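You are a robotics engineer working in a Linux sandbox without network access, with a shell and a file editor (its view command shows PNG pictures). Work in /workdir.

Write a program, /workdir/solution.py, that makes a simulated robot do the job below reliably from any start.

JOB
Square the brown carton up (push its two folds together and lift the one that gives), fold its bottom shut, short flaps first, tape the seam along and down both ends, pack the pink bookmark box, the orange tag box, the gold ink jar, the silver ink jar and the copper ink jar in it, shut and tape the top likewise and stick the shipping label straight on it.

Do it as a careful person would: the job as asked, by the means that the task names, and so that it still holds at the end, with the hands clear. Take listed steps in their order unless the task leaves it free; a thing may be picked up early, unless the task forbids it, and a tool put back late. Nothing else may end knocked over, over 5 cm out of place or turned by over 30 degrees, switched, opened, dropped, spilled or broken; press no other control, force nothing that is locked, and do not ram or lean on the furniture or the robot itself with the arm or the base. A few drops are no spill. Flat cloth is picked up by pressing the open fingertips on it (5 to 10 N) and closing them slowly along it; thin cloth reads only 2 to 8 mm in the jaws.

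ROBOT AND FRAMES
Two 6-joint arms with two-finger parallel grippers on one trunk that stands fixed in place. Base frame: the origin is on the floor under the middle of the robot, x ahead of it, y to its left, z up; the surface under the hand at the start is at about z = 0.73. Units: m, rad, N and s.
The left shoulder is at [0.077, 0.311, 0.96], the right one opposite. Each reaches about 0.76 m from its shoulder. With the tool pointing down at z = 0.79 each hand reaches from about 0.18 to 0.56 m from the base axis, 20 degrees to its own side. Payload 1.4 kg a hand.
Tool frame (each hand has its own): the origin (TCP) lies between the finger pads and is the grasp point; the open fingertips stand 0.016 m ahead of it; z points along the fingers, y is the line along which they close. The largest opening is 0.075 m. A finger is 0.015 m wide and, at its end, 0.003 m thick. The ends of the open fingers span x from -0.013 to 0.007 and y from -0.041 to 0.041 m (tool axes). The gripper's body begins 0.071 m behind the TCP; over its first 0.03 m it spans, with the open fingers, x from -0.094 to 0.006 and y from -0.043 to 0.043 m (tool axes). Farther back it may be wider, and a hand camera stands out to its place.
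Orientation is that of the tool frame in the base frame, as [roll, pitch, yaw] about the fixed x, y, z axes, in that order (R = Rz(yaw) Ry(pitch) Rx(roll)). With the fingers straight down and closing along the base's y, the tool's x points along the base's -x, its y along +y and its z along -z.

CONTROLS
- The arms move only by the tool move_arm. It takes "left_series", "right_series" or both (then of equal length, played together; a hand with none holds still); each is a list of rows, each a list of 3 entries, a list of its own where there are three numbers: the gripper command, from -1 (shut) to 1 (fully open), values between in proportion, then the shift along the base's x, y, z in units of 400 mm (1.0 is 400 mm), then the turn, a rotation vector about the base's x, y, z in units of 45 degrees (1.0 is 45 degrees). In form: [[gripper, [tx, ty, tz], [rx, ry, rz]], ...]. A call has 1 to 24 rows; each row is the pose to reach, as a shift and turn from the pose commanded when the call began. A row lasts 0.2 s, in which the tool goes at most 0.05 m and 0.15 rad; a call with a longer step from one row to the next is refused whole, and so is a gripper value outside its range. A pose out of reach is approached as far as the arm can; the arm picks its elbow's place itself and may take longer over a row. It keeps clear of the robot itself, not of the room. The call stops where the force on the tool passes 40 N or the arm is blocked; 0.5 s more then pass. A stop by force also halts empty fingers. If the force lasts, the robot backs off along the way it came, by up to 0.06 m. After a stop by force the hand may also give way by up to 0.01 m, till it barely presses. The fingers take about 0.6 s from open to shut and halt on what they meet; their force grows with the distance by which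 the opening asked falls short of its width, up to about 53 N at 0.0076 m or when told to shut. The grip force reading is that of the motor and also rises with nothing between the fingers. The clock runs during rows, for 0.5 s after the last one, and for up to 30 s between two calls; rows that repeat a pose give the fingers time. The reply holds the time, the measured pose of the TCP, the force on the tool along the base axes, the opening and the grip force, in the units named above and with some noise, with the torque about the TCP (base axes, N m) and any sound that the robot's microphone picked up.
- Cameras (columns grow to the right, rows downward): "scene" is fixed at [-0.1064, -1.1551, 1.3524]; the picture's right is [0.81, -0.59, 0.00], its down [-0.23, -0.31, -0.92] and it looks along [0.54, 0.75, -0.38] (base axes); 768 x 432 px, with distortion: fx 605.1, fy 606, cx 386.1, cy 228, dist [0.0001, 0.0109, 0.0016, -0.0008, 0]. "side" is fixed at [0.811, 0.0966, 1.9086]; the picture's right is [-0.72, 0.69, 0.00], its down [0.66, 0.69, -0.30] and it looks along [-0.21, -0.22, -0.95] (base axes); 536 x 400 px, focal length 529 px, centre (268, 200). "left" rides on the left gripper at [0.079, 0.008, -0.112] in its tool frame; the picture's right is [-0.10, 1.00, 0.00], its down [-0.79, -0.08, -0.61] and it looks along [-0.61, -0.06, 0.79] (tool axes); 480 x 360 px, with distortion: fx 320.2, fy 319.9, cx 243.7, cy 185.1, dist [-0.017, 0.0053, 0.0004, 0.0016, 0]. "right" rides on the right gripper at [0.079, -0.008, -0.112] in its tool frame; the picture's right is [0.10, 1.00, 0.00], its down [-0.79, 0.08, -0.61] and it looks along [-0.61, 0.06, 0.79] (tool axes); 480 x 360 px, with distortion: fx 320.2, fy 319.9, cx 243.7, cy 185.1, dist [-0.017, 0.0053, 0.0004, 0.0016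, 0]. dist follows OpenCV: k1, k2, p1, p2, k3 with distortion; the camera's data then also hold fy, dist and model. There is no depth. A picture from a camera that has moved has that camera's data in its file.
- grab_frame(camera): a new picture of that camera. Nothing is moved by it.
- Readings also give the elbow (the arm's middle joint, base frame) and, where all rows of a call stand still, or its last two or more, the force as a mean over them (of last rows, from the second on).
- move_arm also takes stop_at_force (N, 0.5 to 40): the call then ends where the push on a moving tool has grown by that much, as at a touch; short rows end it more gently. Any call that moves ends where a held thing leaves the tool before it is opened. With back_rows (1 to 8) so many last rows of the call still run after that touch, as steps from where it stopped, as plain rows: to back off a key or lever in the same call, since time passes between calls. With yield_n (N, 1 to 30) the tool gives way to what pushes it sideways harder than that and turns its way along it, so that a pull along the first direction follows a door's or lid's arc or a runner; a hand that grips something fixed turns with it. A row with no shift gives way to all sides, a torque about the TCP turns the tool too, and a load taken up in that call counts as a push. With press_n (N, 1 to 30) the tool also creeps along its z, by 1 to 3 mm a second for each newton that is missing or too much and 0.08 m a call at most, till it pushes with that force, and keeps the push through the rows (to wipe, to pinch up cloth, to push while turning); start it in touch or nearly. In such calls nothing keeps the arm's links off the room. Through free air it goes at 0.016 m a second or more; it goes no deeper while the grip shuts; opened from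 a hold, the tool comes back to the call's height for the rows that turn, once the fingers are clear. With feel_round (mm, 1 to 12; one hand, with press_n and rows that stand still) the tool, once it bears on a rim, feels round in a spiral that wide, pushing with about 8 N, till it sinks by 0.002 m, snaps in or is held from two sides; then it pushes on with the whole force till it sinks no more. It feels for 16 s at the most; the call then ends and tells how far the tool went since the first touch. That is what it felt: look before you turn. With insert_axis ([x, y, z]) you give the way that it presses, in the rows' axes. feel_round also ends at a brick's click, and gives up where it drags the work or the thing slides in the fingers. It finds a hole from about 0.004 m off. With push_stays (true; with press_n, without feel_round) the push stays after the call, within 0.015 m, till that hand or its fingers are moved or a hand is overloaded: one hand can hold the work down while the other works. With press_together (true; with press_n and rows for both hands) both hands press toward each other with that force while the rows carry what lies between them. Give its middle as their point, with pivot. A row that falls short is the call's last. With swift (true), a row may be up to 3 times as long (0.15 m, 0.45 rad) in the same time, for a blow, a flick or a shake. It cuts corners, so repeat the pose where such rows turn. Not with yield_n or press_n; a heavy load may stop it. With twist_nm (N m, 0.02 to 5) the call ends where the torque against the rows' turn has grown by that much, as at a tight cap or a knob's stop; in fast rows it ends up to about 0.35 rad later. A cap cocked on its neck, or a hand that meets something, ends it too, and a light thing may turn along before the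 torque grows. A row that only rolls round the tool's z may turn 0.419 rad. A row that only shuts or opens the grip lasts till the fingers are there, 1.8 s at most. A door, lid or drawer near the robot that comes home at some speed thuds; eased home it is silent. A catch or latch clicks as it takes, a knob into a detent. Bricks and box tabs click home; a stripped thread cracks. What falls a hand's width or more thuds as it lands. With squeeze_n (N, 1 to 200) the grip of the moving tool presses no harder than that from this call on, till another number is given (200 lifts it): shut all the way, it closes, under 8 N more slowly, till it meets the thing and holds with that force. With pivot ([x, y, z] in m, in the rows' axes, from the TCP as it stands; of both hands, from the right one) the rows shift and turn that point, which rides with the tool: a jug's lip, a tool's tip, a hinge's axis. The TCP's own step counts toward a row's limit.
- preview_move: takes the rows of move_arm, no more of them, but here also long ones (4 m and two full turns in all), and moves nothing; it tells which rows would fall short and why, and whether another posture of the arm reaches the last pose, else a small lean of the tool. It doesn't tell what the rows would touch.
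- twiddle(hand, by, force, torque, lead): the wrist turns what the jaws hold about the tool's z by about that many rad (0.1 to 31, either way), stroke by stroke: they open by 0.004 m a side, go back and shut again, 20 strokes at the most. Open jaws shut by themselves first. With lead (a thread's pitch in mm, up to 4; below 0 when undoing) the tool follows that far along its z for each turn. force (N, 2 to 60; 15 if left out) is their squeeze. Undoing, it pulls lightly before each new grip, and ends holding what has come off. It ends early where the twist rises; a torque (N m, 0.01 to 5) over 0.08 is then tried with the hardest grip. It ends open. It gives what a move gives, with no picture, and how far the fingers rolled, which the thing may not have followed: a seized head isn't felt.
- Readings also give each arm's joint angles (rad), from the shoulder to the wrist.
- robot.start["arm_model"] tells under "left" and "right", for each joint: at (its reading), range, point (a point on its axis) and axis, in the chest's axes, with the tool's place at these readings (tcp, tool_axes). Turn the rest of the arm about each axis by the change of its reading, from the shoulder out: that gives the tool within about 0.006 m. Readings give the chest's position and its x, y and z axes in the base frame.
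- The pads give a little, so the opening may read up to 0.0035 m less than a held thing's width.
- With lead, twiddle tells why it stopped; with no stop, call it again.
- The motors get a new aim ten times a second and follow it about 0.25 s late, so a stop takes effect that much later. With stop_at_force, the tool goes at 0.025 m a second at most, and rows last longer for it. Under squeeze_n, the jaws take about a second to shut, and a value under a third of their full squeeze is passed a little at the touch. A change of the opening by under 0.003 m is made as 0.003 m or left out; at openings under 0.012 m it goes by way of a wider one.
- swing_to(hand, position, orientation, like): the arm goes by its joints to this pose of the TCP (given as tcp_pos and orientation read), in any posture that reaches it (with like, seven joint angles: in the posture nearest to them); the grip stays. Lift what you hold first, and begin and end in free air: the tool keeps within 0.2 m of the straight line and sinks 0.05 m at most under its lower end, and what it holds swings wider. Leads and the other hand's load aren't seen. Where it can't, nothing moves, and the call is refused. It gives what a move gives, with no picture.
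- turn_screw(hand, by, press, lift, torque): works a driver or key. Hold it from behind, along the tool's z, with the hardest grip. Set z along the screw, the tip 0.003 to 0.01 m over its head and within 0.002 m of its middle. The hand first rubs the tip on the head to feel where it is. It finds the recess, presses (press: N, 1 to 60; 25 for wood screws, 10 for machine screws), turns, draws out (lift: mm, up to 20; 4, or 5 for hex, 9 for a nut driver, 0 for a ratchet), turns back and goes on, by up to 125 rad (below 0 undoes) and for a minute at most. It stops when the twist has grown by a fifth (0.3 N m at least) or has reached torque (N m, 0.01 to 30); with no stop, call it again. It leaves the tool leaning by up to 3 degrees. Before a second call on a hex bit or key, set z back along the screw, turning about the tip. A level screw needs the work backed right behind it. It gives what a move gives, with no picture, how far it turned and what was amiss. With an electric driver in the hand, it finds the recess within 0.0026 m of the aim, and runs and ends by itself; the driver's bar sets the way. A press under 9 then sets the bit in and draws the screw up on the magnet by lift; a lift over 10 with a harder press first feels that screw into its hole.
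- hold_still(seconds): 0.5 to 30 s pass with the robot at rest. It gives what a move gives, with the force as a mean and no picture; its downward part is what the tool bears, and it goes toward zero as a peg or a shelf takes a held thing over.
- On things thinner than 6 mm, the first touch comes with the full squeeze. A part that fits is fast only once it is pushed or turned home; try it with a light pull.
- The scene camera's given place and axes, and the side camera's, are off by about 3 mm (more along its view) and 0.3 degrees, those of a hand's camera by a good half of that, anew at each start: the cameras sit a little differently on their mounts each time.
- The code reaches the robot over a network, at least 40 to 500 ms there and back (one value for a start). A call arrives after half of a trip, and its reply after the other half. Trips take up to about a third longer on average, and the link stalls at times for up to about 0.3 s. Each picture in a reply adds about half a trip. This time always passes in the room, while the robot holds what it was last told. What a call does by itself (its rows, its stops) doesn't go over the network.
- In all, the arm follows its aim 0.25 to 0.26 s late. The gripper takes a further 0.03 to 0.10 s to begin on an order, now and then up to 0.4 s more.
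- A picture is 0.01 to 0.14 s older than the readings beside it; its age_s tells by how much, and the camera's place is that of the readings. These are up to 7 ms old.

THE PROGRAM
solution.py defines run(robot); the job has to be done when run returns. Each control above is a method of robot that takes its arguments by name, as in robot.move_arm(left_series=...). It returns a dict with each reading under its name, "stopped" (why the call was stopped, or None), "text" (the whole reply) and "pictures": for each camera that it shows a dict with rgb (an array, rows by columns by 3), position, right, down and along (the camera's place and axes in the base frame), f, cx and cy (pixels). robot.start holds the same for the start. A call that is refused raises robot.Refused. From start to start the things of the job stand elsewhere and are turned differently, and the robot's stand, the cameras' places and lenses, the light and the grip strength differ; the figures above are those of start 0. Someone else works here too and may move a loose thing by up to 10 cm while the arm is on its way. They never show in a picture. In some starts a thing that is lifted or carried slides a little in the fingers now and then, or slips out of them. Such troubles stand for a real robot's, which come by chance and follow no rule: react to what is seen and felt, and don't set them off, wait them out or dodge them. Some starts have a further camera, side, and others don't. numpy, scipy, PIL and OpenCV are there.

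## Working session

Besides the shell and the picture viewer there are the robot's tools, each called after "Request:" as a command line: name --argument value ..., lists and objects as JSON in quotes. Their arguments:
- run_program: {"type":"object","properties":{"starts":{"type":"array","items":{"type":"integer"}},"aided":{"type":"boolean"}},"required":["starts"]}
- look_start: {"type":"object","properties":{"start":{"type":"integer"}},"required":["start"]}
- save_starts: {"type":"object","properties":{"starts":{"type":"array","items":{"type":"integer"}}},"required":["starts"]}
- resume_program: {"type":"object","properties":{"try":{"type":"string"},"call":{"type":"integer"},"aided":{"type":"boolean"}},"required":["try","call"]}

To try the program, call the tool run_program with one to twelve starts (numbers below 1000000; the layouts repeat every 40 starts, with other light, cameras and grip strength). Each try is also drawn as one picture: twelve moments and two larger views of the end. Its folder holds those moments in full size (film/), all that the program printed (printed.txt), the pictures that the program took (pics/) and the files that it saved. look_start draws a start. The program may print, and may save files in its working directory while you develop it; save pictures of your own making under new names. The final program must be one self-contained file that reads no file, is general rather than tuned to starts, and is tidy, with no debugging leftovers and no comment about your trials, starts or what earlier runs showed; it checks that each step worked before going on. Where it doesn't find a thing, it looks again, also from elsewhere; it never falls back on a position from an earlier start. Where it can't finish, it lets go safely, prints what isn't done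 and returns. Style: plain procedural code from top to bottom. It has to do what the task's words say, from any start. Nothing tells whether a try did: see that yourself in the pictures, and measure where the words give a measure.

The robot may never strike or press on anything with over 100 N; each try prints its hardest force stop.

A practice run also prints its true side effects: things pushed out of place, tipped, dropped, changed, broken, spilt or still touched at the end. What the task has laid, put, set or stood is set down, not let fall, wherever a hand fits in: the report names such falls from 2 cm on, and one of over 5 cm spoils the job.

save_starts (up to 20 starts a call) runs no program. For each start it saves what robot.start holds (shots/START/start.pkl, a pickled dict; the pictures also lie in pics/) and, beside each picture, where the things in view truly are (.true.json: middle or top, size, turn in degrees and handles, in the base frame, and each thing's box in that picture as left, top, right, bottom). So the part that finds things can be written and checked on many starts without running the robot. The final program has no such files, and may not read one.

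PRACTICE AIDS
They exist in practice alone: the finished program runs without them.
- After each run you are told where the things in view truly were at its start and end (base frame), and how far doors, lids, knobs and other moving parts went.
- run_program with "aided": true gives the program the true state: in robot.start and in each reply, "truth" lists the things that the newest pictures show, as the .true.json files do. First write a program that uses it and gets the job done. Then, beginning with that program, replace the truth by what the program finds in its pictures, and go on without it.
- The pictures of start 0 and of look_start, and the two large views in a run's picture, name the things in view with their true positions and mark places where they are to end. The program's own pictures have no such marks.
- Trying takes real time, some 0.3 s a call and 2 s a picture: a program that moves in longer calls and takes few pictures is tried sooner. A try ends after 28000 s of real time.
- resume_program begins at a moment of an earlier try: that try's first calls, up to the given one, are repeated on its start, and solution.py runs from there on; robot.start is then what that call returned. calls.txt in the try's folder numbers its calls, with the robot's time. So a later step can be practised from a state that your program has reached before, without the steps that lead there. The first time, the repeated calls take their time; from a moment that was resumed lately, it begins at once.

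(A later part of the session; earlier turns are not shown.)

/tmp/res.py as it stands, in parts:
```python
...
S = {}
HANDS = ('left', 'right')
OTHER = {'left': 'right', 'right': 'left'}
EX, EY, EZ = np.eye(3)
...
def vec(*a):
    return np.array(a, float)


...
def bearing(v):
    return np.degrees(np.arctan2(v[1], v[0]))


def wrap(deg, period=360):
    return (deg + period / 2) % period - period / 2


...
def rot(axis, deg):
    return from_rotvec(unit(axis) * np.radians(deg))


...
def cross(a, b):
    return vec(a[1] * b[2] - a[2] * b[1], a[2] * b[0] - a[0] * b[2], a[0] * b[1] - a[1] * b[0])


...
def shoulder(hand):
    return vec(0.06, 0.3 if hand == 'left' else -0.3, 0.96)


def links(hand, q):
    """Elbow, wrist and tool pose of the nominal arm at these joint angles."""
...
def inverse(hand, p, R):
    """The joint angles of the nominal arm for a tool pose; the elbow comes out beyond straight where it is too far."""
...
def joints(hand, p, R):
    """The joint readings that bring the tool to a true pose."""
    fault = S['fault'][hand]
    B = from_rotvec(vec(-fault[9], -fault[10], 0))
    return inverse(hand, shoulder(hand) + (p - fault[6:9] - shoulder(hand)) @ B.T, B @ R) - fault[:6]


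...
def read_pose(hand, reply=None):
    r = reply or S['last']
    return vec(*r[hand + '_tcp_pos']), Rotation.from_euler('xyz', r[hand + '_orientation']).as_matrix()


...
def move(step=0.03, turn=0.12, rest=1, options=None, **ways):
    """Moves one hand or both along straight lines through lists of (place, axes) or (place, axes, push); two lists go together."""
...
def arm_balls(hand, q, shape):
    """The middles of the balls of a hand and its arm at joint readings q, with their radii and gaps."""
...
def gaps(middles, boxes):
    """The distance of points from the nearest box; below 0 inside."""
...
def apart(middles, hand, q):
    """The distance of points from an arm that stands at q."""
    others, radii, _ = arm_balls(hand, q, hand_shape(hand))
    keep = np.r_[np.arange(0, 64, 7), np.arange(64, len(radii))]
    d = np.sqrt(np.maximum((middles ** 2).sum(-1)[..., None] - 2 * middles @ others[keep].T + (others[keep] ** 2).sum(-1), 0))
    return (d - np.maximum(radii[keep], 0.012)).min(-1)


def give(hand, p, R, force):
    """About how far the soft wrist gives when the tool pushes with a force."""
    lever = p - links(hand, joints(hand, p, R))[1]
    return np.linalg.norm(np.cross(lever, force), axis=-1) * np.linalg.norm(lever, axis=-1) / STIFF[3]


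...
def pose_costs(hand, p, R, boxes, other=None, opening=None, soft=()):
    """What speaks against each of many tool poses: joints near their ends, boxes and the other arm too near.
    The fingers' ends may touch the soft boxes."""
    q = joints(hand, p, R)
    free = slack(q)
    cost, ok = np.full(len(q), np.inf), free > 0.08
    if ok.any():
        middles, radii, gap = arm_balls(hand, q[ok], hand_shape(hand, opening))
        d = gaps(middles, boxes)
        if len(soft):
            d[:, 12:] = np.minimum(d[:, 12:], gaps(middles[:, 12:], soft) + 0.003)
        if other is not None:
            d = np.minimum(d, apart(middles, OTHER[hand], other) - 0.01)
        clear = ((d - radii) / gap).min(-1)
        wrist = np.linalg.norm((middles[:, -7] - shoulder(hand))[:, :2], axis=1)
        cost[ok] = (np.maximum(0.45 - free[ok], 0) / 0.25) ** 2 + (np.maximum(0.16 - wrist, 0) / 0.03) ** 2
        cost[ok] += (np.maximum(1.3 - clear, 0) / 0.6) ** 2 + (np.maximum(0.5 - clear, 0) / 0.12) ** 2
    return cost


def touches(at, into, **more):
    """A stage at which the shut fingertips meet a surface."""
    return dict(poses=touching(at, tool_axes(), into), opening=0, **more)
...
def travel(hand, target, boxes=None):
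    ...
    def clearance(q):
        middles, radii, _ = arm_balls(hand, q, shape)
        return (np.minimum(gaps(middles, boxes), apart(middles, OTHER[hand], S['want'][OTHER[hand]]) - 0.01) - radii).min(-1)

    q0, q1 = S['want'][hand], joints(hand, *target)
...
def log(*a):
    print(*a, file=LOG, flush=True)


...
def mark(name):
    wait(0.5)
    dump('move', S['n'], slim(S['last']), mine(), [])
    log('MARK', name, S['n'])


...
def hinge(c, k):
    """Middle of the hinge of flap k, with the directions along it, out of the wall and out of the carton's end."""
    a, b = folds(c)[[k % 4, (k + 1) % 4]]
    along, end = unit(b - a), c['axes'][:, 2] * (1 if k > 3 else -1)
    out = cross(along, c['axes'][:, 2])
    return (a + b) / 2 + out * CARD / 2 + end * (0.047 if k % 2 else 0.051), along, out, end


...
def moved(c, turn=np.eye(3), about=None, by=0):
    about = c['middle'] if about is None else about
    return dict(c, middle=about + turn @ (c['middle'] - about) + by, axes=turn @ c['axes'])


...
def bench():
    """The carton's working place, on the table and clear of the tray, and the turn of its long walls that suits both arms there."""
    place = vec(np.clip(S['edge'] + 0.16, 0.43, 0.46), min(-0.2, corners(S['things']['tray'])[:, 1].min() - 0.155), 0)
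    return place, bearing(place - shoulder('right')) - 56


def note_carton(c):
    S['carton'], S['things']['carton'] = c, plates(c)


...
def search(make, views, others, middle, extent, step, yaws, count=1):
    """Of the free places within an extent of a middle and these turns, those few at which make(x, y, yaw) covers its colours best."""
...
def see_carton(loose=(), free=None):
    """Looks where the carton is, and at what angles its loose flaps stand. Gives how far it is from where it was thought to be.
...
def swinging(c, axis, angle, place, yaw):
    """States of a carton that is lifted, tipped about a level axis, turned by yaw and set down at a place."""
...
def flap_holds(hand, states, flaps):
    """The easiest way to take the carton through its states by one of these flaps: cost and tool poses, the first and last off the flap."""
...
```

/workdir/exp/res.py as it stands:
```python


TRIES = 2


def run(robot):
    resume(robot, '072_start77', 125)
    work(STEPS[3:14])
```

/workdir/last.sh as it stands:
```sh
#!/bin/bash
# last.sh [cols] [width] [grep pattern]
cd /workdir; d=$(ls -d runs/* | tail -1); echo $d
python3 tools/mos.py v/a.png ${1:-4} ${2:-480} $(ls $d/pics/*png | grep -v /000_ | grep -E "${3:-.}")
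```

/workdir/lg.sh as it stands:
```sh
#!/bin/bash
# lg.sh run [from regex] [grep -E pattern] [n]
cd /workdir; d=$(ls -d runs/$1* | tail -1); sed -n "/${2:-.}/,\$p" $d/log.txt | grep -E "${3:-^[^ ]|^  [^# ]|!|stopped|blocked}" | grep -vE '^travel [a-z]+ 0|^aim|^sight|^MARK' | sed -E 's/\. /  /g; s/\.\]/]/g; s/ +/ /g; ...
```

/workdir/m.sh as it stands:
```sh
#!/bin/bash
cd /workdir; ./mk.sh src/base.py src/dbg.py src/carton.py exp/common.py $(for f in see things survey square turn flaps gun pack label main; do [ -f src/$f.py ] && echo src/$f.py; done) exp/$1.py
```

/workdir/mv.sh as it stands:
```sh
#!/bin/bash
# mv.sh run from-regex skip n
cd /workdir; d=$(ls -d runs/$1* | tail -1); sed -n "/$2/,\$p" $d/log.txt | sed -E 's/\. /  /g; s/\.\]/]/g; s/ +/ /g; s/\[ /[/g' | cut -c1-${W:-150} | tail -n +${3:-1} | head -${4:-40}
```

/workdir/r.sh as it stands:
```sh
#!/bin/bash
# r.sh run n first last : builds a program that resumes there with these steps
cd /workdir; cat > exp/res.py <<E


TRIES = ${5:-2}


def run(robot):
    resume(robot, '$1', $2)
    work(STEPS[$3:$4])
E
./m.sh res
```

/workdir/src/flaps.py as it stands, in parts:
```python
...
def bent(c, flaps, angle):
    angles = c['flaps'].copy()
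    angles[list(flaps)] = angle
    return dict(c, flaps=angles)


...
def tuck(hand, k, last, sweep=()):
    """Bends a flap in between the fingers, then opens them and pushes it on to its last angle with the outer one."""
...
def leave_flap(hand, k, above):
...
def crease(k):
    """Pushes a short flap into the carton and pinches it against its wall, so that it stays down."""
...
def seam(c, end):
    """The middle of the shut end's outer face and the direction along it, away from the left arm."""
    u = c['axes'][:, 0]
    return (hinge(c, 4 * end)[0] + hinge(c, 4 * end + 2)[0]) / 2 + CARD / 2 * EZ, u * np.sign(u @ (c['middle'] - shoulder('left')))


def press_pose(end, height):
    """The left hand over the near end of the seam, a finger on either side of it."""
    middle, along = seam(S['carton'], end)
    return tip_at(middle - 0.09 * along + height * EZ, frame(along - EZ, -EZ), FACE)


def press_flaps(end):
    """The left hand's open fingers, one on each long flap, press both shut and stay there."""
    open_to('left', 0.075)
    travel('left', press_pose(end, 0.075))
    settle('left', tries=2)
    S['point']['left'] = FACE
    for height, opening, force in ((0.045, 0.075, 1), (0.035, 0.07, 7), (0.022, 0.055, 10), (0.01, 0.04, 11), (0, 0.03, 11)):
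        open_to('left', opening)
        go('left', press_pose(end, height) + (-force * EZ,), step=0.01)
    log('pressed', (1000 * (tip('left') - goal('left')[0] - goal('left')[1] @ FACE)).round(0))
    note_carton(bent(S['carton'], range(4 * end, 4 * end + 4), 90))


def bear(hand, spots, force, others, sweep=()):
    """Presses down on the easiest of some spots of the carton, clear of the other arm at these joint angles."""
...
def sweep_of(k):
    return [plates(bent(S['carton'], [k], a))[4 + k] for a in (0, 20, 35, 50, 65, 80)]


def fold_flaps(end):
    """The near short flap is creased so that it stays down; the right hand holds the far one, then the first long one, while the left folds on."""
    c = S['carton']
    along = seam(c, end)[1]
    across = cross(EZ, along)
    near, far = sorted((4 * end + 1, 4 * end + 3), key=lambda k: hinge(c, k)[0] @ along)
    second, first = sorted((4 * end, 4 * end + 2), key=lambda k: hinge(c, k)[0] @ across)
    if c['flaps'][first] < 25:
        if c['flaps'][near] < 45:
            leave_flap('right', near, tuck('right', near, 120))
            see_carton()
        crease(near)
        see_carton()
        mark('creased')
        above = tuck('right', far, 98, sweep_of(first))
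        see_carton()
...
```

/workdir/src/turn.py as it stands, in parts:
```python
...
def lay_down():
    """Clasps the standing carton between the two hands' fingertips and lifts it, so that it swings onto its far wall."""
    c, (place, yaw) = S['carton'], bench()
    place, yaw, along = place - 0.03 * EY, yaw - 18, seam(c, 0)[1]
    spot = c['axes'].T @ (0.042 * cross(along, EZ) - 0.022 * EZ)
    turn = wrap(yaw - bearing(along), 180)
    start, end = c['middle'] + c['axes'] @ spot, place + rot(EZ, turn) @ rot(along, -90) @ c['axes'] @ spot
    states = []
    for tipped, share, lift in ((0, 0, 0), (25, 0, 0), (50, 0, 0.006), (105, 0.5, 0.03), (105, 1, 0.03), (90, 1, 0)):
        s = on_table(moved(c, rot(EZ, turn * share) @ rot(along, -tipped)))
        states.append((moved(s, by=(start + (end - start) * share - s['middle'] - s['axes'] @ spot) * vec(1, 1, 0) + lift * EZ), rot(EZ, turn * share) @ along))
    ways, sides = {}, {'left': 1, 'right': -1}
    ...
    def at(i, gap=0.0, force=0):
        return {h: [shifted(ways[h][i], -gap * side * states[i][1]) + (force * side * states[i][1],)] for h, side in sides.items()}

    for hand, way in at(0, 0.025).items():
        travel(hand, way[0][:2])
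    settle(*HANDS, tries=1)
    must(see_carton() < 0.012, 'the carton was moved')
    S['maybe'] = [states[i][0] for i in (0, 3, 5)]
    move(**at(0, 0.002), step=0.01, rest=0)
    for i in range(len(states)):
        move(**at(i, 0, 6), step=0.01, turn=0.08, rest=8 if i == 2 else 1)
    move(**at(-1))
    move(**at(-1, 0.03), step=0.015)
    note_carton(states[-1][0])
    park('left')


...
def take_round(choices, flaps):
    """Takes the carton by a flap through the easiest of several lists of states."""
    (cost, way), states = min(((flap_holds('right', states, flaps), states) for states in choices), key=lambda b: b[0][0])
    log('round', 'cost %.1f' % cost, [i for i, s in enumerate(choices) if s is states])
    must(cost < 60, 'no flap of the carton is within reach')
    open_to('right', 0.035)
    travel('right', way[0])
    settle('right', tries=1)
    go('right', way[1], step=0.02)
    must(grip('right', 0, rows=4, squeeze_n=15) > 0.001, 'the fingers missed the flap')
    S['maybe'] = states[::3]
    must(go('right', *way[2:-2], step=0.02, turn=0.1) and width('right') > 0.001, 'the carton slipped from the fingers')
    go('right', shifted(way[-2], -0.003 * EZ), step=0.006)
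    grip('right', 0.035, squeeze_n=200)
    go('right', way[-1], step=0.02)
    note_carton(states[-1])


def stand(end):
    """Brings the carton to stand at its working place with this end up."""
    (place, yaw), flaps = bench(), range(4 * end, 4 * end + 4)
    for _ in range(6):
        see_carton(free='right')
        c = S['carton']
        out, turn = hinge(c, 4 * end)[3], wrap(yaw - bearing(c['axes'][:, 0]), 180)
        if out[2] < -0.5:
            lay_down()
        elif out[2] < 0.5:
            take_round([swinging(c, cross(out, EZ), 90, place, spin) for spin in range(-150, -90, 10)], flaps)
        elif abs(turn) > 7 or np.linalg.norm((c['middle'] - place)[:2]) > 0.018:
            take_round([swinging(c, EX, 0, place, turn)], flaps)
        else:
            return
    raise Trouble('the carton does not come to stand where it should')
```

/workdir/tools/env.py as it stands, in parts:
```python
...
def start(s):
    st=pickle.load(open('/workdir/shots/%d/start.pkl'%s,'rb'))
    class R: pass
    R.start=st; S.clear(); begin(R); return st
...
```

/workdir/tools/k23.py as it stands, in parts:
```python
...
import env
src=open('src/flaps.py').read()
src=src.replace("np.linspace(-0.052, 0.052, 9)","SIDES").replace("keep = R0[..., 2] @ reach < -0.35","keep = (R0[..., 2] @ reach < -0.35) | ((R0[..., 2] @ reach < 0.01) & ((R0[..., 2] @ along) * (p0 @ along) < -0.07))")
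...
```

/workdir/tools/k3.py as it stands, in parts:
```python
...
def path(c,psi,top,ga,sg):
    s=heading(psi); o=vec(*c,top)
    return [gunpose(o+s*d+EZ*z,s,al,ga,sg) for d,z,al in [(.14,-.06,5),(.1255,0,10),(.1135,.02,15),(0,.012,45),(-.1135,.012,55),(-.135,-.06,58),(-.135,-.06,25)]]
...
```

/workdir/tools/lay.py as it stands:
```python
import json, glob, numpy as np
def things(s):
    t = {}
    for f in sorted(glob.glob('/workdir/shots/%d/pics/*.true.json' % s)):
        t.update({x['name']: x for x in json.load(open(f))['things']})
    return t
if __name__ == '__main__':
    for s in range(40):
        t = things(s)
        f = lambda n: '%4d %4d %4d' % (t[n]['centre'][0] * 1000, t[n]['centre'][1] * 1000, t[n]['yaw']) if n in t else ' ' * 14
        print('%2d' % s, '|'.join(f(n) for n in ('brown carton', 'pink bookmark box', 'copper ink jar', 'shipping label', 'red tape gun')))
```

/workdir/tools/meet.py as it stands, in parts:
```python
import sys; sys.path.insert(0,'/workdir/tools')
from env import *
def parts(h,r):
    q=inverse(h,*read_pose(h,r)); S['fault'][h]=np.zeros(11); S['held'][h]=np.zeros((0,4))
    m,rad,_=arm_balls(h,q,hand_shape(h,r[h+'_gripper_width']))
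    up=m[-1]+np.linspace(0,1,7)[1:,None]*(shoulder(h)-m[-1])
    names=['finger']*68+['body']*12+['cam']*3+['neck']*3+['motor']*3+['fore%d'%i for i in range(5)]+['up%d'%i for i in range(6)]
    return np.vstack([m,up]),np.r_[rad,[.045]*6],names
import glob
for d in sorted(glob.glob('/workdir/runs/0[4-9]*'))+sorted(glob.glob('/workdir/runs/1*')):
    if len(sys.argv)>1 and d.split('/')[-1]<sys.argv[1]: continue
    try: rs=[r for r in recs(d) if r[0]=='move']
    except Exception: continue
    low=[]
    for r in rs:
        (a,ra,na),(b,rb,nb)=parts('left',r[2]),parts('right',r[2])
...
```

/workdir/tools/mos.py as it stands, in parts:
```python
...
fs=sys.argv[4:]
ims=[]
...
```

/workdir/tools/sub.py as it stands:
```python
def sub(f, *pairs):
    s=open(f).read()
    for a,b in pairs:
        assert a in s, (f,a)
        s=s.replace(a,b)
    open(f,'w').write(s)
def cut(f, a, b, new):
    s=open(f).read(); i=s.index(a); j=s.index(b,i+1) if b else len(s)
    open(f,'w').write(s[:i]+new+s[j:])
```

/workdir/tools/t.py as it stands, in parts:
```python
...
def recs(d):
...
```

```bash
cd /workdir && sed -i "s/up=m\[-1\]+np.linspace/m,rad=m[:-2],rad[:-2].copy(); rad[-1]=.045; up=m[-1]+np.linspace/" tools/meet.py && OMP_NUM_THREADS=1 python3 tools/meet.py 075; ./mv.sh 075 '^tuck 2 cost 7' 1 14; cat > /tmp/a.py <<'E'
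import sys; sys.path.insert(0,'/workdir/tools')
from env import *
for run,ns in (('075_start77',(221,222)),('074_start77',(220,221,225))):
  for r in recs('/workdir/runs/'+run):
    if r[0]=='move' and r[1] in ns:
        for h in HANDS:
            q=inverse(h,*read_pose(h,r[2])); e,w,p,R=links(h,q); print(r[1],h,'elbow',e,'wrist',w,'tcp',p,'z',R[:,2],'x',R[:,0], r[2][h+'_elbow'])
E
python3 /tmp/a.py; ls runs/075_start77/film
```

```text
075_start77 222 HIT 44 finger fore3
tuck 2 cost 7.4 [0 0 0 0 0 0 7 4 6 1 1 2 0]
travel left 0.003 [0.068 0.02 ]
 #230 l [319 -185 1014] e [-5 -4 2] F [-0 1 2] w40.3/0 
 #231 l [323 -181 1013] e [-0 -0 1] F [1 -3 0] w40.3/0 
 #232 l [330 -192 967] e [-1 2 -1] F [-1 -2 1] w40.3/0 
 #233 l [332 -192 968] e [0 1 0] F [-0 -0 2] w2.7/37 
 #234 l [377 -158 955] e [9 -0 24] F [-0 2 8] w3.1/39 
TROUBLE 234 the flap does not fold
 #235 r [357 -441 982] e [-2 -1 -8] F [0 -1 1] w0.0/19 
 #236 r [358 -440 1017] e [-1 -1 -3] F [-2 1 -2] w0.0/19 
 #237 l [371 -159 948] e [3 -1 17] F [1 -1 4] w18.2/1 
 #238 l [371 -157 1004] e [3 0 6] F [0 0 -2] w18.0/0 
travel left 0.015 [0.035 0.068]
 #239 l [380 352 991] e [-5 -6 1] F [-2 0 -3] w18.0/0 
221 left elbow [0.102 0.225 1.216] wrist [0.219 0.016 1.138] tcp [ 0.382 -0.129  1.04 ] z [ 0.78  -0.581 -0.23 ] x [-0.044  0.316 -0.948] [0.1019, 0.225, 1.2162]
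221 right elbow [ 0.222 -0.285  1.182] wrist [ 0.472 -0.263  1.162] tcp [ 0.525 -0.235  0.925] z [ 0.364  0.006 -0.931] x [-0.771  0.564 -0.297] [0.221, -0.2861, 1.1829]
222 left elbow [0.099 0.211 1.213] wrist [ 0.202 -0.018  1.231] tcp [ 0.326 -0.182  1.102] z [ 0.675 -0.644 -0.361] x [-0.369  0.128 -0.92 ] [0.0991, 0.2108, 1.2131]
222 right elbow [ 0.222 -0.285  1.182] wrist [ 0.472 -0.263  1.162] tcp [ 0.525 -0.235  0.925] z [ 0.364  0.006 -0.931] x [-0.771  0.564 -0.297] [0.221, -0.2861, 1.1829]
220 left elbow [0.099 0.224 1.216] wrist [0.208 0.009 1.142] tcp [ 0.367 -0.138  1.042] z [ 0.767 -0.595 -0.239] x [-0.018  0.353 -0.936] [0.0988, 0.2242, 1.216]
220 right elbow [ 0.212 -0.289  1.188] wrist [ 0.462 -0.27   1.161] tcp [ 0.498 -0.258  0.919] z [ 0.319  0.    -0.948] x [-0.918  0.248 -0.309] [0.2119, -0.289, 1.1879]
221 left elbow [0.093 0.162 1.194] wrist [ 0.151 -0.081  1.162] tcp [ 0.279 -0.235  1.035] z [ 0.768 -0.55  -0.329] x [-0.346  0.077 -0.935] [0.0929, 0.1619, 1.1941]
221 right elbow [ 0.212 -0.289  1.188] wrist [ 0.462 -0.271  1.161] tcp [ 0.498 -0.258  0.919] z [ 0.317  0.001 -0.948] x [-0.919  0.248 -0.307] [0.2119, -0.289, 1.1879]
225 left elbow [0.093 0.162 1.194] wrist [ 0.15  -0.082  1.164] tcp [ 0.278 -0.239  1.04 ] z [ 0.763 -0.564 -0.316] x [-0.348  0.052 -0.936] [0.0929, 0.1619, 1.1941]
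225 right elbow [ 0.207 -0.289  1.191] wrist [ 0.438 -0.272  1.292] tcp [ 0.512 -0.256  1.06 ] z [ 0.469  0.011 -0.883] x [-0.856  0.252 -0.451] [0.2072, -0.2889, 1.1912]
00_272s.png
01_287s.png
02_314s.png
03_328s.png
04_347s.png
05_349s.png
06_378s.png
07_398s.png
08_418s.png
09_433s.png
10_479s.png
11_480s.png
```

```bash
cd /workdir && cat > /tmp/a.py <<'E'
import sys; sys.path.insert(0,'/workdir/tools')
from env import *
import glob,re
def seg(p,a,b):
    t=np.clip((p-a)@(b-a)/((b-a)@(b-a)),0,1); return np.linalg.norm(p-a-t*(b-a)),t
free=[]
for d in sorted(glob.glob('/workdir/runs/0[4-9]*')):
    try: rs=[r for r in recs(d) if r[0]=='move']
    except Exception: continue
    for r in rs:
        L={h:links(h,inverse(h,*read_pose(h,r[2]))) for h in HANDS}; out=[]
        for h in HANDS:
            e,w,p,R=L[h]; E,W=L[OTHER[h]][:2]
            pts=[p,p+R@vec(-.044,0,-.086),p+R@vec(-.044,0,-.166),p+R@vec(.079,0,-.112),w]
            out.append([round(1000*min(seg(x,E,W)[0],seg(x,E,shoulder(OTHER[h]))[0])) for x in pts])
        o=min(out,key=min)
        if 'meet the other' in r[2]['text']:
            if min(o)<170: print(d[-11:],r[1],'HIT',o,re.search('short by[^)]*',r[2]['text']).group(0))
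        else: free.append((o,d[-11:],r[1]))
for k in range(5): print(k,sorted(free,key=lambda f:f[0][k])[:3])
E
OMP_NUM_THREADS=1 python3 /tmp/a.py
```

```text
051_start37 170 HIT [277, 190, 143, 273, 165] short by 0.009 m and 0.0 rad
051_start37 172 HIT [281, 192, 143, 273, 171] short by 0.006 m and 0.087 rad
051_start37 174 HIT [279, 189, 142, 272, 171] short by 0.009 m and 0.07 rad
051_start37 176 HIT [279, 189, 142, 272, 171] short by 0.013 m and 0.087 rad
051_start37 178 HIT [279, 190, 142, 272, 171] short by 0.013 m and 0.052 rad
051_start37 180 HIT [279, 189, 142, 273, 171] short by 0.013 m and 0.035 rad
051_start37 182 HIT [279, 189, 142, 273, 171] short by 0.018 m and 0.052 rad
051_start37 184 HIT [277, 188, 143, 273, 172] short by 0.015 m and 0.052 rad
051_start37 188 HIT [276, 186, 144, 272, 171] short by 0.009 m and 0.017 rad
051_start37 199 HIT [234, 194, 169, 156, 174] short by 0.009 m and 0.035 rad
051_start37 201 HIT [232, 192, 167, 154, 173] short by 0.014 m and 0.017 rad
051_start37 203 HIT [232, 192, 167, 154, 173] short by 0.011 m and 0.052 rad
051_start37 205 HIT [231, 196, 174, 151, 182] short by 0.006 m and 0.035 rad
064_start37 686 HIT [132, 134, 170, 253, 233] short by 0.008 m and 0.017 rad
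073_start77 266 HIT [169, 137, 134, 203, 188] short by 0.019 m and 0.0 rad
073_start77 270 HIT [222, 157, 132, 201, 187] short by 0.018 m and 0.017 rad
073_start77 272 HIT [217, 154, 130, 200, 186] short by 0.016 m and 0.017 rad
074_start77 221 HIT [152, 117, 145, 145, 213] short by 0.003 m and 0.0 rad
074_start77 225 HIT [150, 116, 144, 141, 212] short by 0.025 m and 0.017 rad
075_start77 222 HIT [117, 147, 204, 201, 272] short by 0.011 m and 0.035 rad
0 [([115, 147, 204, 200, 273], '075_start77', 223), ([119, 175, 245, 256, 312], '057_start37', 273), ([120, 170, 198, 117, 240], '071_start57', 38)]
1 [([148, 115, 144, 142, 213], '074_start77', 222), ([152, 117, 144, 143, 212], '074_start77', 223), ([151, 117, 144, 142, 212], '074_start77', 224)]
2 [([247, 164, 130, 256, 147], '070_start29', 35), ([231, 150, 131, 237, 163], '071_start57', 27), ([198, 170, 131, 236, 172], '073_start77', 243)]
3 [([121, 165, 178, 85, 206], '070_start29', 54), ([120, 170, 198, 117, 240], '071_start57', 38), ([171, 155, 162, 119, 201], '040_start37', 74)]
4 [([247, 164, 130, 256, 147], '070_start29', 35), ([290, 198, 143, 251, 158], '/070_start0', 35), ([231, 150, 131, 237, 163], '071_start57', 27)]
```

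```bash
cd /workdir && python3 - <<'E'
exec(open('tools/sub.py').read())
sub('src/base.py',("""def give(hand, p, R, force):""","""def crowding(hand, q, other):
    \"\"\"The least distance from the axis of one hand to that of the other arm; the robot stops where it falls to about 0.12.\"\"\"
    lines = []
    for h, angles in ((hand, q), (OTHER[hand], other)):
        elbow, wrist, p, R = links(h, angles)
        lines.append([np.stack([p, p + R @ vec(-0.044, 0, -0.086), p + R @ vec(-0.044, 0, -0.166)], -2)[..., None, :],
                      np.stack([elbow + (end - elbow) * t for end in (wrist, shoulder(h)) for t in np.arange(0, 0.9, 0.2)], -2)[..., None, :, :]])
    return np.minimum(*[np.linalg.norm(a[0] - b[1], axis=-1).min((-2, -1)) for a, b in (lines, lines[::-1])])


def give(hand, p, R, force):"""),
("""        if other is not None:
            d = np.minimum(d, apart(middles, OTHER[hand], other) - 0.01)
        clear = ((d - radii) / gap).min(-1)
        wrist = np.linalg.norm((middles[:, -7] - shoulder(hand))[:, :2], axis=1)
        cost[ok] = (np.maximum(0.45 - free[ok], 0) / 0.25) ** 2 + (np.maximum(0.16 - wrist, 0) / 0.03) ** 2
        cost[ok] += (np.maximum(1.3 - clear, 0) / 0.6) ** 2 + (np.maximum(0.5 - clear, 0) / 0.12) ** 2
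""","""        wrist = np.linalg.norm((middles[:, -7] - shoulder(hand))[:, :2], axis=1)
        cost[ok] = (np.maximum(0.45 - free[ok], 0) / 0.25) ** 2 + (np.maximum(0.16 - wrist, 0) / 0.03) ** 2
        if other is not None:
            d = np.minimum(d, apart(middles, OTHER[hand], other) - 0.01)
            cost[ok] += (np.maximum(0.16 - crowding(hand, q[ok], other), 0) / 0.01) ** 2
        clear = ((d - radii) / gap).min(-1)
        cost[ok] += (np.maximum(1.3 - clear, 0) / 0.6) ** 2 + (np.maximum(0.5 - clear, 0) / 0.12) ** 2
"""),
("""        middles, radii, _ = arm_balls(hand, q, shape)
        return (np.minimum(gaps(middles, boxes), apart(middles, OTHER[hand], S['want'][OTHER[hand]]) - 0.01) - radii).min(-1)
""","""        (middles, radii, _), other = arm_balls(hand, q, shape), S['want'][OTHER[hand]]
        return np.minimum((np.minimum(gaps(middles, boxes), apart(middles, OTHER[hand], other) - 0.01) - radii).min(-1), crowding(hand, q, other) - 0.125)
"""))
cut('src/flaps.py',"    if c['flaps'][first] < 25:","    press_flaps(end)","""    if c['flaps'][[first, second]].max() < 25:
        if c['flaps'][near] < 45:
            leave_flap('right', near, tuck('right', near, 120))
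            see_carton()
        crease(near)
        see_carton()
        mark('creased')
        above = tuck('right', far, 98, sweep_of(first))
        see_carton()
    if c['flaps'][[first, second]].min() < 38:
        above_first = tuck('left', first, 86)
        if S['push']['right'].any():
            leave_flap('right', far, above)
        note_carton(bent(S['carton'], [near, far], 90))
        see_carton()
        middle = seam(S['carton'], end)[0]
        bear('right', [middle + s * along + 0.028 * across for s in (0.03, 0.055, 0.08)], 9, [S['want']['left'], joints('left', *press_pose(end, 0.075))], sweep_of(second))
        leave_flap('left', first, above_first)
        note_carton(bent(S['carton'], [first], 90))
        see_carton()
        mark('first')
        leave_flap('left', second, tuck('left', second, 86))
        see_carton()
""")
E
./m.sh full; OMP_NUM_THREADS=1 python3 tools/dry.py 37 && grep -E "^tuck|^travel.* -" /tmp/drylog.txt; ./r.sh 075_start77 221 3 14; cat >> exp/res.py <<'E'
E
sed -i "s/    work(STEPS\[3:14\])/    second = 2; leave_flap('left', second, tuck('left', second, 86)); see_carton(); press_flaps(0); lift_off('right'); see_carton(); mark('shut'); tape(0); see_carton([0, 2], 'right'); note_carton(level(bent(S['carton'], range(4), 90))); mark('taped'); work(STEPS[4:14])/" exp/res.py; ./m.sh res; tail -4 solution.py | cut -c1-100
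```

```text
37 452c 853s 12s tu3:6 clri:8 repi:209 papi:6 paor:7 tu5:6  
tuck 3 cost 5.9 [0. 0. 0. 0. 0. 0. 2. 6. 3. 2. 1. 3. 3. 0.]
tuck 1 cost 2.4 [2. 0. 0. 0. 0. 1. 2. 2. 2. 2. 2. 2. 2. 0.]
tuck 0 cost 0.0 [0. 0. 0. 0. 0. 0. 0. 0. 0. 0. 0. 0. 0.]
tuck 2 cost 0.0 [0. 0. 0. 0. 0. 0. 0. 0. 0. 0. 0. 0. 0.]
tuck 5 cost 5.9 [0. 0. 0. 0. 0. 0. 2. 6. 3. 2. 1. 3. 3. 0.]
tuck 7 cost 0.7 [1. 0. 0. 0. 0. 0. 1. 1. 1. 1. 1. 1. 1. 0.]
tuck 4 cost 0.2 [0. 0. 0. 0. 0. 0. 0. 0. 0. 0. 0. 0. 0.]
tuck 6 cost 0.0 [0. 0. 0. 0. 0. 0. 0. 0. 0. 0. 0. 0. 0.]

def run(robot):
    resume(robot, '075_start77', 221)
    second = 2; leave_flap('left', second, tuck('left', second, 86)); see_carton(); press_flaps(0); 
```

Request:
resume_program --try "075_start77" --call 221 --aided true

```text
start 77: the program ran to its end; ended at 664 s after 125 calls; force stops 0; side effects: none; picture: runs/076_start77/film.png
truly, at the start (base frame, m): brown carton middle [0.46, -0.155, 0.732], turned -90.0 degrees; pink bookmark box middle [0.385, 0.105, 0.746], turned -90.0 degrees; brown carton inside top [0.415, -0.155, 0.808], turned -90.0 degrees; orange tag box middle [0.47, 0.105, 0.75], turned -90.0 degrees; gold ink jar middle [0.548, 0.169, 0.754], turned -90.0 degrees; silver ink jar middle [0.548, 0.105, 0.754], turned -90.0 degrees; copper ink jar middle [0.548, 0.041, 0.754], turned -90.0 degrees; shipping label middle [0.677, 0.04, 0.805], turned -90.0 degrees; brown carton front bottom flap middle [0.371, -0.155, 0.732], turned to 0.0 degrees (shut 90.0, open 0.0); brown carton left bottom flap middle [0.375, -0.12, 0.738], turned to 0.0 degrees (shut 90.0, open 0.0); brown carton back bottom flap middle [0.371, -0.305, 0.741], turned to 0.0 degrees (shut 90.0, open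 0.0); brown carton left wall middle [0.46, -0.12, 0.738], turned to 2.0 degrees (shut 90.0, open 0.0); brown carton right bottom flap middle [0.375, -0.34, 0.734], turned to -0.0 degrees (shut 90.0, open 0.0); brown carton back wall middle [0.46, -0.305, 0.741], turned to 178.0 degrees (shut 90.0, open 0.0); brown carton right wall middle [0.46, -0.34, 0.734], turned to 2.0 degrees (shut 90.0, open 0.0); brown carton left top flap middle [0.545, -0.12, 0.738], turned to 0.0 degrees (shut 90.0, open 0.0)
truly, at the end (base frame, m): brown carton middle [0.457, -0.225, 0.732], turned 104.0 degrees; pink bookmark box middle [0.385, 0.105, 0.746], turned -90.0 degrees; brown carton inside top [0.501, -0.213, 0.808], turned 104.0 degrees; orange tag box middle [0.47, 0.105, 0.75], turned -90.0 degrees; gold ink jar middle [0.548, 0.169, 0.754], turned -90.0 degrees; silver ink jar middle [0.548, 0.105, 0.754], turned -90.0 degrees; copper ink jar middle [0.548, 0.041, 0.754], turned -90.0 degrees; shipping label middle [0.677, 0.04, 0.805], turned -90.0 degrees; brown carton left top flap middle [0.403, -0.354, 0.809], turned to 0.0 degrees (shut 90.0, open 0.0); brown carton back top flap middle [0.371, -0.246, 0.885], turned to 0.1 degrees (shut 90.0, open 0.0); brown carton left wall middle [0.485, -0.333, 0.809], turned to 89.7 degrees (shut 90.0, open 0.0); brown carton back wall middle [0.457, -0.224, 0.885], turned to 90.3 degrees (shut 90.0, open 0.0); red tape gun middle [0.428, -0.603, 0.759], turned 44.0 degrees; brown carton left bottom flap middle [0.521, -0.284, 0.809], turned to 89.9 degrees (shut 90.0, open 0.0); brown carton back bottom flap middle [0.506, -0.212, 0.847], turned to 90.1 degrees (shut 90.0, open 0.0); brown carton front top flap middle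 [0.371, -0.247, 0.733], turned to 1.2 degrees (shut 90.0, open 0.0)
truly, parts that move: brown carton front bottom flap turns from 90 (shut) to 0 (open) degrees: 0 at the start, 0 to 90.4 on the way, 90.2 at the end; brown carton left bottom flap turns from 90 (shut) to 0 (open) degrees: 0 at the start, -2.1 to 98.3 on the way, 89.9 at the end; brown carton back bottom flap turns from 90 (shut) to 0 (open) degrees: 0 at the start, -2.2 to 90.3 on the way, 90.1 at the end; brown carton left wall turns from 90 (shut) to 0 (open) degrees: 2 at the start, 2 to 89.8 on the way, 89.7 at the end; brown carton right bottom flap turns from 90 (shut) to 0 (open) degrees: -0 at the start, -1.4 to 172 on the way, 89.9 at the end; brown carton back wall turns from 90 (shut) to 0 (open) degrees: 178 at the start, 90.2 to 178 on the way, 90.3 at the end; brown carton right wall turns from 90 (shut) to 0 (open) degrees: 2 at the start, 2 to 89.8 on the way, 89.7 at the end; brown carton left top flap turns from 90 (shut) to 0 (open) degrees: 0 at the start, 0 to 0 on the way, 0 at the end
While turning the carton over: no flap of the carton is within reach.
While turning the carton over: no flap of the carton is within reach.
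Not done: turning the carton over; packing the pink bookmark box; packing the orange tag box; packing the gold ink jar; packing the silver ink jar; packing the copper ink jar; shutting and taping the top; sticking the label on; putting the tape gun back.
```

```bash
cd /workdir && ./lg.sh 076 . '^[^ ]|^  [^# ]|!|stopped|blocked|  off ' 70 | grep -v "^ off" ; grep MARK runs/076*/log.txt; ./last.sh 3 500 scene
```

```text
resumed 075_start77 221 434.8
tuck 2 cost 0.1 [0 0 0 0 0 0 0 0 0 0 0 0 0]
 see #244 0 ['sc'] found 0.82 [456 -191 857] yaw -46 open 90 [90 90 44 90 2 0 2 4] ERR [-5 4 1] rot [0 -0 -0] open 0 flaps [90 90 45 92 1 0 1 1]
pressed [-16 7 -8]
 see #255 0 ['sc', 'ri'] found 0.85 [454 -191 857] yaw -46 open 90 [90 90 90 90 2 2 2 3] ERR [-7 4 1] rot [0 -0 1] open 0 flaps [90 90 90 92 1 0 1 1]
 fit gun [0.4521 -0.5611 45.2661] found 0.91 doubt 1.7 [('right', 1181)] ERR -2 3 0
 ! heard: rip
 ! heard: rip
 ! heard: rip
 ! heard: rip
bear left cost 0.8
 ! heard: rip
 ! heard: rip
 ! heard: rip
 ! heard: rip
 ! heard: rip
 ! heard: rip
 ! heard: snap
heard ripripripripripripripripripripsnap
 see #312 0 ['sc'] found 0.84 [461 -193 857] yaw -43 open 90 [92 90 88 90 2 1 2 4] ERR [-8 0 1] rot [0 -0 -0] open 0 flaps [90 90 90 92 1 0 0 1]
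STEP turning the carton over 313 601.2
 see #314 0 ['sc'] found 0.84 [461 -192 857] yaw -43 open 90 [90 90 90 90 2 1 2 4] ERR [-8 0 1] rot [0 -0 -0] open 0 flaps [90 90 90 92 1 0 0 1]
clasp left cost 4.5
clasp right cost 8.2
 see #320 0 ['sc', 'ri'] found 0.93 [464 -190 857] yaw -43 open 90 [90 90 90 90 2 0 -0 4] ERR [-5 3 1] rot [0 -0 -1] open 0 flaps [90 90 90 91 1 0 0 1]
 see #333 0 ['sc', 'ri'] found 0.74 [451 -222 808] yaw -74 open 90 [90 90 90 90 1 3 -0 2] ERR [-6 3 -0] rot [0 -0 2] open 0 flaps [90 90 90 91 1 0 0 1]
round cost inf [0]
TROUBLE 333 no flap of the carton is within reach
STEP turning the carton over 339 655.0
 see #340 0 ['sc'] found 0.79 [455 -218 808] yaw -75 open 90 [90 90 90 90 3 -1 -2 1] ERR [-3 6 -0] rot [0 0 0] open 0 flaps [90 90 90 91 1 0 0 1]
round cost inf [0]
TROUBLE 340 no flap of the carton is within reach
MARK shut 256
MARK steady 288
MARK taped 313
runs/076_start77
```

View /workdir/v/a.png

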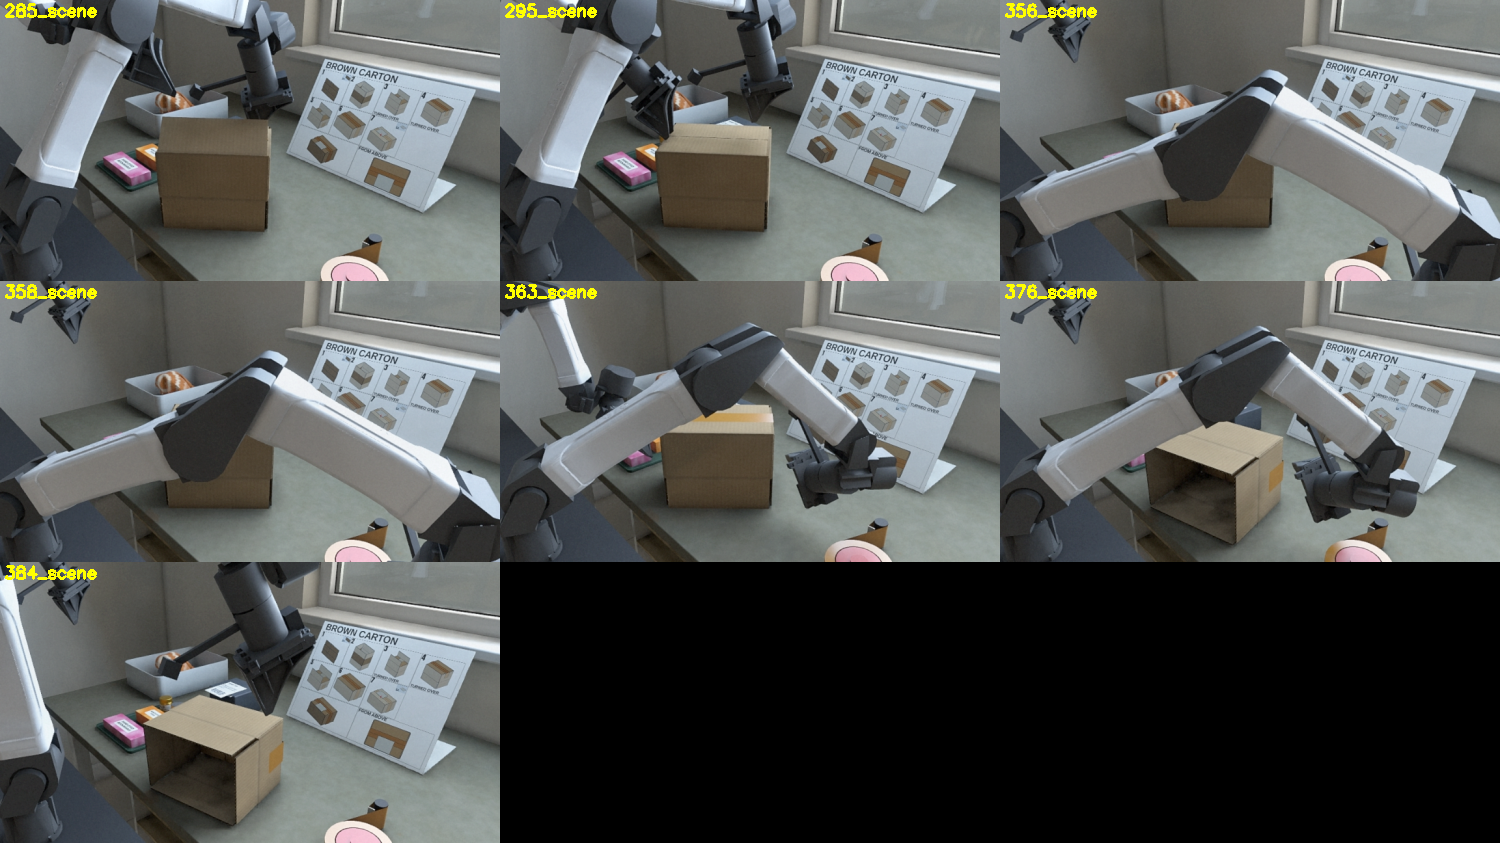

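```bash
cd /workdir && ./mv.sh 076 'see #320' 1 14; cat > /tmp/a.py <<'E'
import sys; sys.path.insert(0,'/workdir/tools')
from env import *
start(37)
r=[r for r in recs('/workdir/runs/076_start77') if r[0]=='move'][-1]; S.update(r[3]); S['last']=r[2]
c0=S['carton']; place,yaw=bench(); print(place,yaw,S['edge'],c0['middle'])
for x in (.42,.45,.48):
  for y in (-50,-60,-74,-85):
    c=moved(c0,rot(EZ,y-bearing(c0['axes'][:,0])),by=(x-c0['middle'][0])*EX); out=hinge(c,4)[3]
    t0=time.time(); print(x,y,' '.join('%d:%.0f'%(sp,flap_holds('right',swinging(c,cross(out,EZ),90,place,sp),range(4,8))[0]) for sp in range(-180,1,15)),'%.1fs'%(time.time()-t0))
E
OMP_NUM_THREADS=1 python3 /tmp/a.py
```

```text
 see #320 0 ['sc', 'ri'] found 0.93 [464 -190 857] yaw -43 open 90 [90 90 90 90 2 0 -0 4] ERR [-5 3 1] rot [0 -0 -1] open 0 flaps [90 90 90 91 1 0 0 1
 #321 l [345 -139 839] e [0 2 3] F [-3 2 2] w0.0/0 
 #321 r [518 -306 832] e [-1 -2 -3] F [3 -3 -2] w0.0/31 
 #322 l [350 -140 839] e [4 2 3] F [-7 6 3] w0.0/0 
 #322 r [517 -303 831] e [-1 1 -4] F [6 -8 -1] w0.0/31 
 #323 l [348 -139 870] e [2 2 -5] F [-2 2 -2] w0.0/0 
 #323 r [515 -301 870] e [-3 2 -5] F [3 -3 -3] w0.0/31 
 #324 l [349 -140 891] e [3 2 -3] F [-2 1 -2] w0.0/0 
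 #324 r [516 -301 890] e [-2 2 -3] F [3 -3 -3] w0.0/31 
 #325 l [359 -136 890] e [3 4 -6] F [-4 4 -0] w0.0/0 
 #325 r [499 -322 894] e [-4 2 -1] F [0 -1 -1] w0.0/31 
 #326 l [377 -143 905] e [9 -3 9] F [-2 0 2] w0.0/0 
 #326 r [480 -335 898] e [-7 7 2] F [-2 1 1] w0.0/31 
 #327 l [384 -149 889] e [16 -9 39] F [-4 5 5] w0.0/0 
[ 0.446 -0.2    0.   ] -41.48379761538234 0.2862207185934359 [ 0.455 -0.218  0.808]
0.42 -50 -180:inf -165:inf -150:14 -135:2 -120:2 -105:2 -90:3 -75:inf -60:inf -45:inf -30:inf -15:inf 0:inf 1.1s
0.42 -60 -180:inf -165:inf -150:inf -135:3 -120:2 -105:2 -90:3 -75:6 -60:inf -45:inf -30:inf -15:inf 0:inf 1.0s
0.42 -74 -180:inf -165:inf -150:inf -135:inf -120:inf -105:inf -90:inf -75:inf -60:inf -45:inf -30:inf -15:inf 0:inf 0.9s
0.42 -85 -180:inf -165:inf -150:inf -135:inf -120:inf -105:inf -90:inf -75:inf -60:inf -45:inf -30:inf -15:inf 0:inf 0.8s
0.45 -50 -180:inf -165:inf -150:14 -135:2 -120:2 -105:2 -90:3 -75:inf -60:inf -45:inf -30:inf -15:inf 0:inf 1.0s
0.45 -60 -180:inf -165:inf -150:inf -135:3 -120:1 -105:1 -90:2 -75:3 -60:inf -45:inf -30:inf -15:inf 0:inf 0.9s
0.45 -74 -180:inf -165:inf -150:inf -135:inf -120:inf -105:inf -90:inf -75:inf -60:inf -45:inf -30:inf -15:inf 0:inf 0.8s
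0.45 -85 -180:inf -165:inf -150:inf -135:inf -120:inf -105:inf -90:inf -75:inf -60:inf -45:inf -30:inf -15:inf 0:inf 0.8s
0.48 -50 -180:inf -165:inf -150:14 -135:2 -120:2 -105:2 -90:3 -75:inf -60:inf -45:inf -30:inf -15:inf 0:inf 0.9s
0.48 -60 -180:inf -165:inf -150:inf -135:2 -120:1 -105:1 -90:1 -75:2 -60:inf -45:inf -30:inf -15:inf 0:inf 0.9s
0.48 -74 -180:inf -165:inf -150:inf -135:inf -120:13 -105:13 -90:14 -75:inf -60:inf -45:inf -30:inf -15:inf 0:inf 0.8s
0.48 -85 -180:inf -165:inf -150:inf -135:inf -120:inf -105:inf -90:inf -75:inf -60:inf -45:inf -30:inf -15:inf 0:inf 0.7s
```

```bash
cd /workdir && python3 - <<'E'
exec(open('tools/sub.py').read())
sub('src/turn.py',("move(**at(i, 0, 6), step","move(**at(i, 0, 11), step"),("yaw - 18, seam","yaw - 12, seam"),
('''    """Takes the carton by a flap through the easiest of several lists of states."""
    (cost, way), states = min(((flap_holds('right', states, flaps), states) for states in choices), key=lambda b: b[0][0])
    log('round', 'cost %.1f' % cost, [i for i, s in enumerate(choices) if s is states])
''','''    """Takes the carton by a flap through the easiest of several (extra cost, list of states)."""
    (cost, way), extra, states = min(((flap_holds('right', states, flaps), extra, states) for extra, states in choices), key=lambda b: b[0][0] + b[1])
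    log('round', 'cost %.1f' % cost, [i for i, s in enumerate(choices) if s[1] is states])
'''),
("""            take_round([swinging(c, cross(out, EZ), 90, place, spin) for spin in range(-150, -90, 10)], flaps)
""","""            choices = [(0, swinging(c, cross(out, EZ), 90, place, spin)) for spin in range(-150, -80, 10)]
            take_round(choices + [(12, swinging(c, EX, 0, place - 0.03 * EY, wrap(yaw - 100 - bearing(out))))], flaps)
"""),("take_round([swinging(c, EX, 0, place, turn)], flaps)","take_round([(0, swinging(c, EX, 0, place, turn))], flaps)"))
E
./m.sh full; OMP_NUM_THREADS=1 python3 tools/dry.py 37 && grep -E "^round|^clasp" /tmp/drylog.txt; ./r.sh 076_start77 313 4 14
```

```text
37 452c 858s 13s tu3:6 clri:8 repi:209 papi:6 paor:7 tu5:6  
round cost 2.8 [3]
round cost 0.0 [0]
clasp left cost 3.9
clasp right cost 8.1
round cost 1.7 [2]
round cost 0.0 [0]
```

Request:
resume_program --try "076_start77" --call 313 --aided true

```text
start 77: the program ran to its end; ended at 1365 s after 390 calls; force stops 0; side effects: none; picture: runs/077_start77/film.png
truly, at the start (base frame, m): brown carton middle [0.46, -0.155, 0.732], turned -90.0 degrees; pink bookmark box middle [0.385, 0.105, 0.746], turned -90.0 degrees; brown carton inside top [0.415, -0.155, 0.808], turned -90.0 degrees; orange tag box middle [0.47, 0.105, 0.75], turned -90.0 degrees; gold ink jar middle [0.548, 0.169, 0.754], turned -90.0 degrees; silver ink jar middle [0.548, 0.105, 0.754], turned -90.0 degrees; copper ink jar middle [0.548, 0.041, 0.754], turned -90.0 degrees; shipping label middle [0.677, 0.04, 0.805], turned -90.0 degrees; brown carton front bottom flap middle [0.371, -0.155, 0.732], turned to 0.0 degrees (shut 90.0, open 0.0); brown carton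 left bottom flap middle [0.375, -0.12, 0.738], turned to 0.0 degrees (shut 90.0, open 0.0); brown carton back bottom flap middle [0.371, -0.305, 0.741], turned to 0.0 degrees (shut 90.0, open 0.0); brown carton left wall middle [0.46, -0.12, 0.738], turned to 2.0 degrees (shut 90.0, open 0.0); brown carton right bottom flap middle [0.375, -0.34, 0.734], turned to -0.0 degrees (shut 90.0, open 0.0); brown carton back wall middle [0.46, -0.305, 0.741], turned to 178.0 degrees (shut 90.0, open 0.0); brown carton right wall middle [0.46, -0.34, 0.734], turned to 2.0 degrees (shut 90.0, open 0.0); brown carton left top flap middle [0.545, -0.12, 0.738], turned to 0.0 degrees (shut 90.0, open 0.0)
truly, at the end (base frame, m): brown carton middle [0.555, -0.086, 0.787], turned -117.0 degrees; pink bookmark box middle [0.513, -0.09, 0.754], turned 60.0 degrees; silver ink jar middle [0.493, -0.112, 0.785], turned 156.0 degrees; copper ink jar middle [0.431, -0.121, 0.792], turned 128.0 degrees; shipping label middle [0.677, 0.04, 0.805], turned -90.0 degrees; red tape gun middle [0.427, -0.596, 0.759], turned 45.0 degrees; brown carton right wall middle [0.435, -0.15, 0.784], turned to 89.6 degrees (shut 90.0, open 0.0); brown carton right top flap middle [0.452, -0.119, 0.834], turned to 87.2 degrees (shut 90.0, open 0.0); order tray middle [0.461, 0.11, 0.735], turned -91.0 degrees; orange t-shirt middle [0.701, 0.353, 0.766], its own corners (two of the hem, then the upper outer ends) [[0.705, 0.274, 0.735], [0.697, 0.346, 0.735], [0.799, 0.402, 0.735], [0.624, 0.298, 0.735]], the middle of its top edge [0.724, 0.437, 0.739], 21% lying open; brown carton left wall middle [0.537, 0.048, 0.795], turned to 89.6 degrees (shut 90.0, open 0.0); brown carton left top flap middle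 [0.52, 0.012, 0.839], turned to 90.0 degrees (shut 90.0, open 0.0); shirt basket middle [0.71, 0.35, 0.772], turned 0.0 degrees; brown carton back top flap middle [0.444, -0.033, 0.865], turned to 50.2 degrees (shut 90.0, open 0.0); brown carton front top flap middle [0.527, -0.076, 0.862], turned to 53.3 degrees (shut 90.0, open 0.0); brown carton back wall middle [0.418, -0.016, 0.791], turned to 90.4 degrees (shut 90.0, open 0.0)
truly, parts that move: brown carton front bottom flap turns from 90 (shut) to 0 (open) degrees: 0 at the start, 0 to 90.4 on the way, 90 at the end; brown carton left bottom flap turns from 90 (shut) to 0 (open) degrees: 0 at the start, 0 to 90 on the way, 89.7 at the end; brown carton back bottom flap turns from 90 (shut) to 0 (open) degrees: 0 at the start, -2.2 to 90.3 on the way, 90 at the end; brown carton left wall turns from 90 (shut) to 0 (open) degrees: 2 at the start, 2 to 89.8 on the way, 89.6 at the end; brown carton right bottom flap turns from 90 (shut) to 0 (open) degrees: -0 at the start, -0 to 91.6 on the way, 89.7 at the end; brown carton back wall turns from 90 (shut) to 0 (open) degrees: 178 at the start, 90.2 to 178 on the way, 90.4 at the end; brown carton right wall turns from 90 (shut) to 0 (open) degrees: 2 at the start, 2 to 89.8 on the way, 89.6 at the end; brown carton left top flap turns from 90 (shut) to 0 (open) degrees: 0 at the start, -4.2 to 172 on the way, 90 at the end
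While shutting and taping the top: the carton is not as it should be.
While shutting and taping the top: the carton is not as it should be.
Not done: shutting and taping the top; sticking the label on; putting the tape gun back.
```

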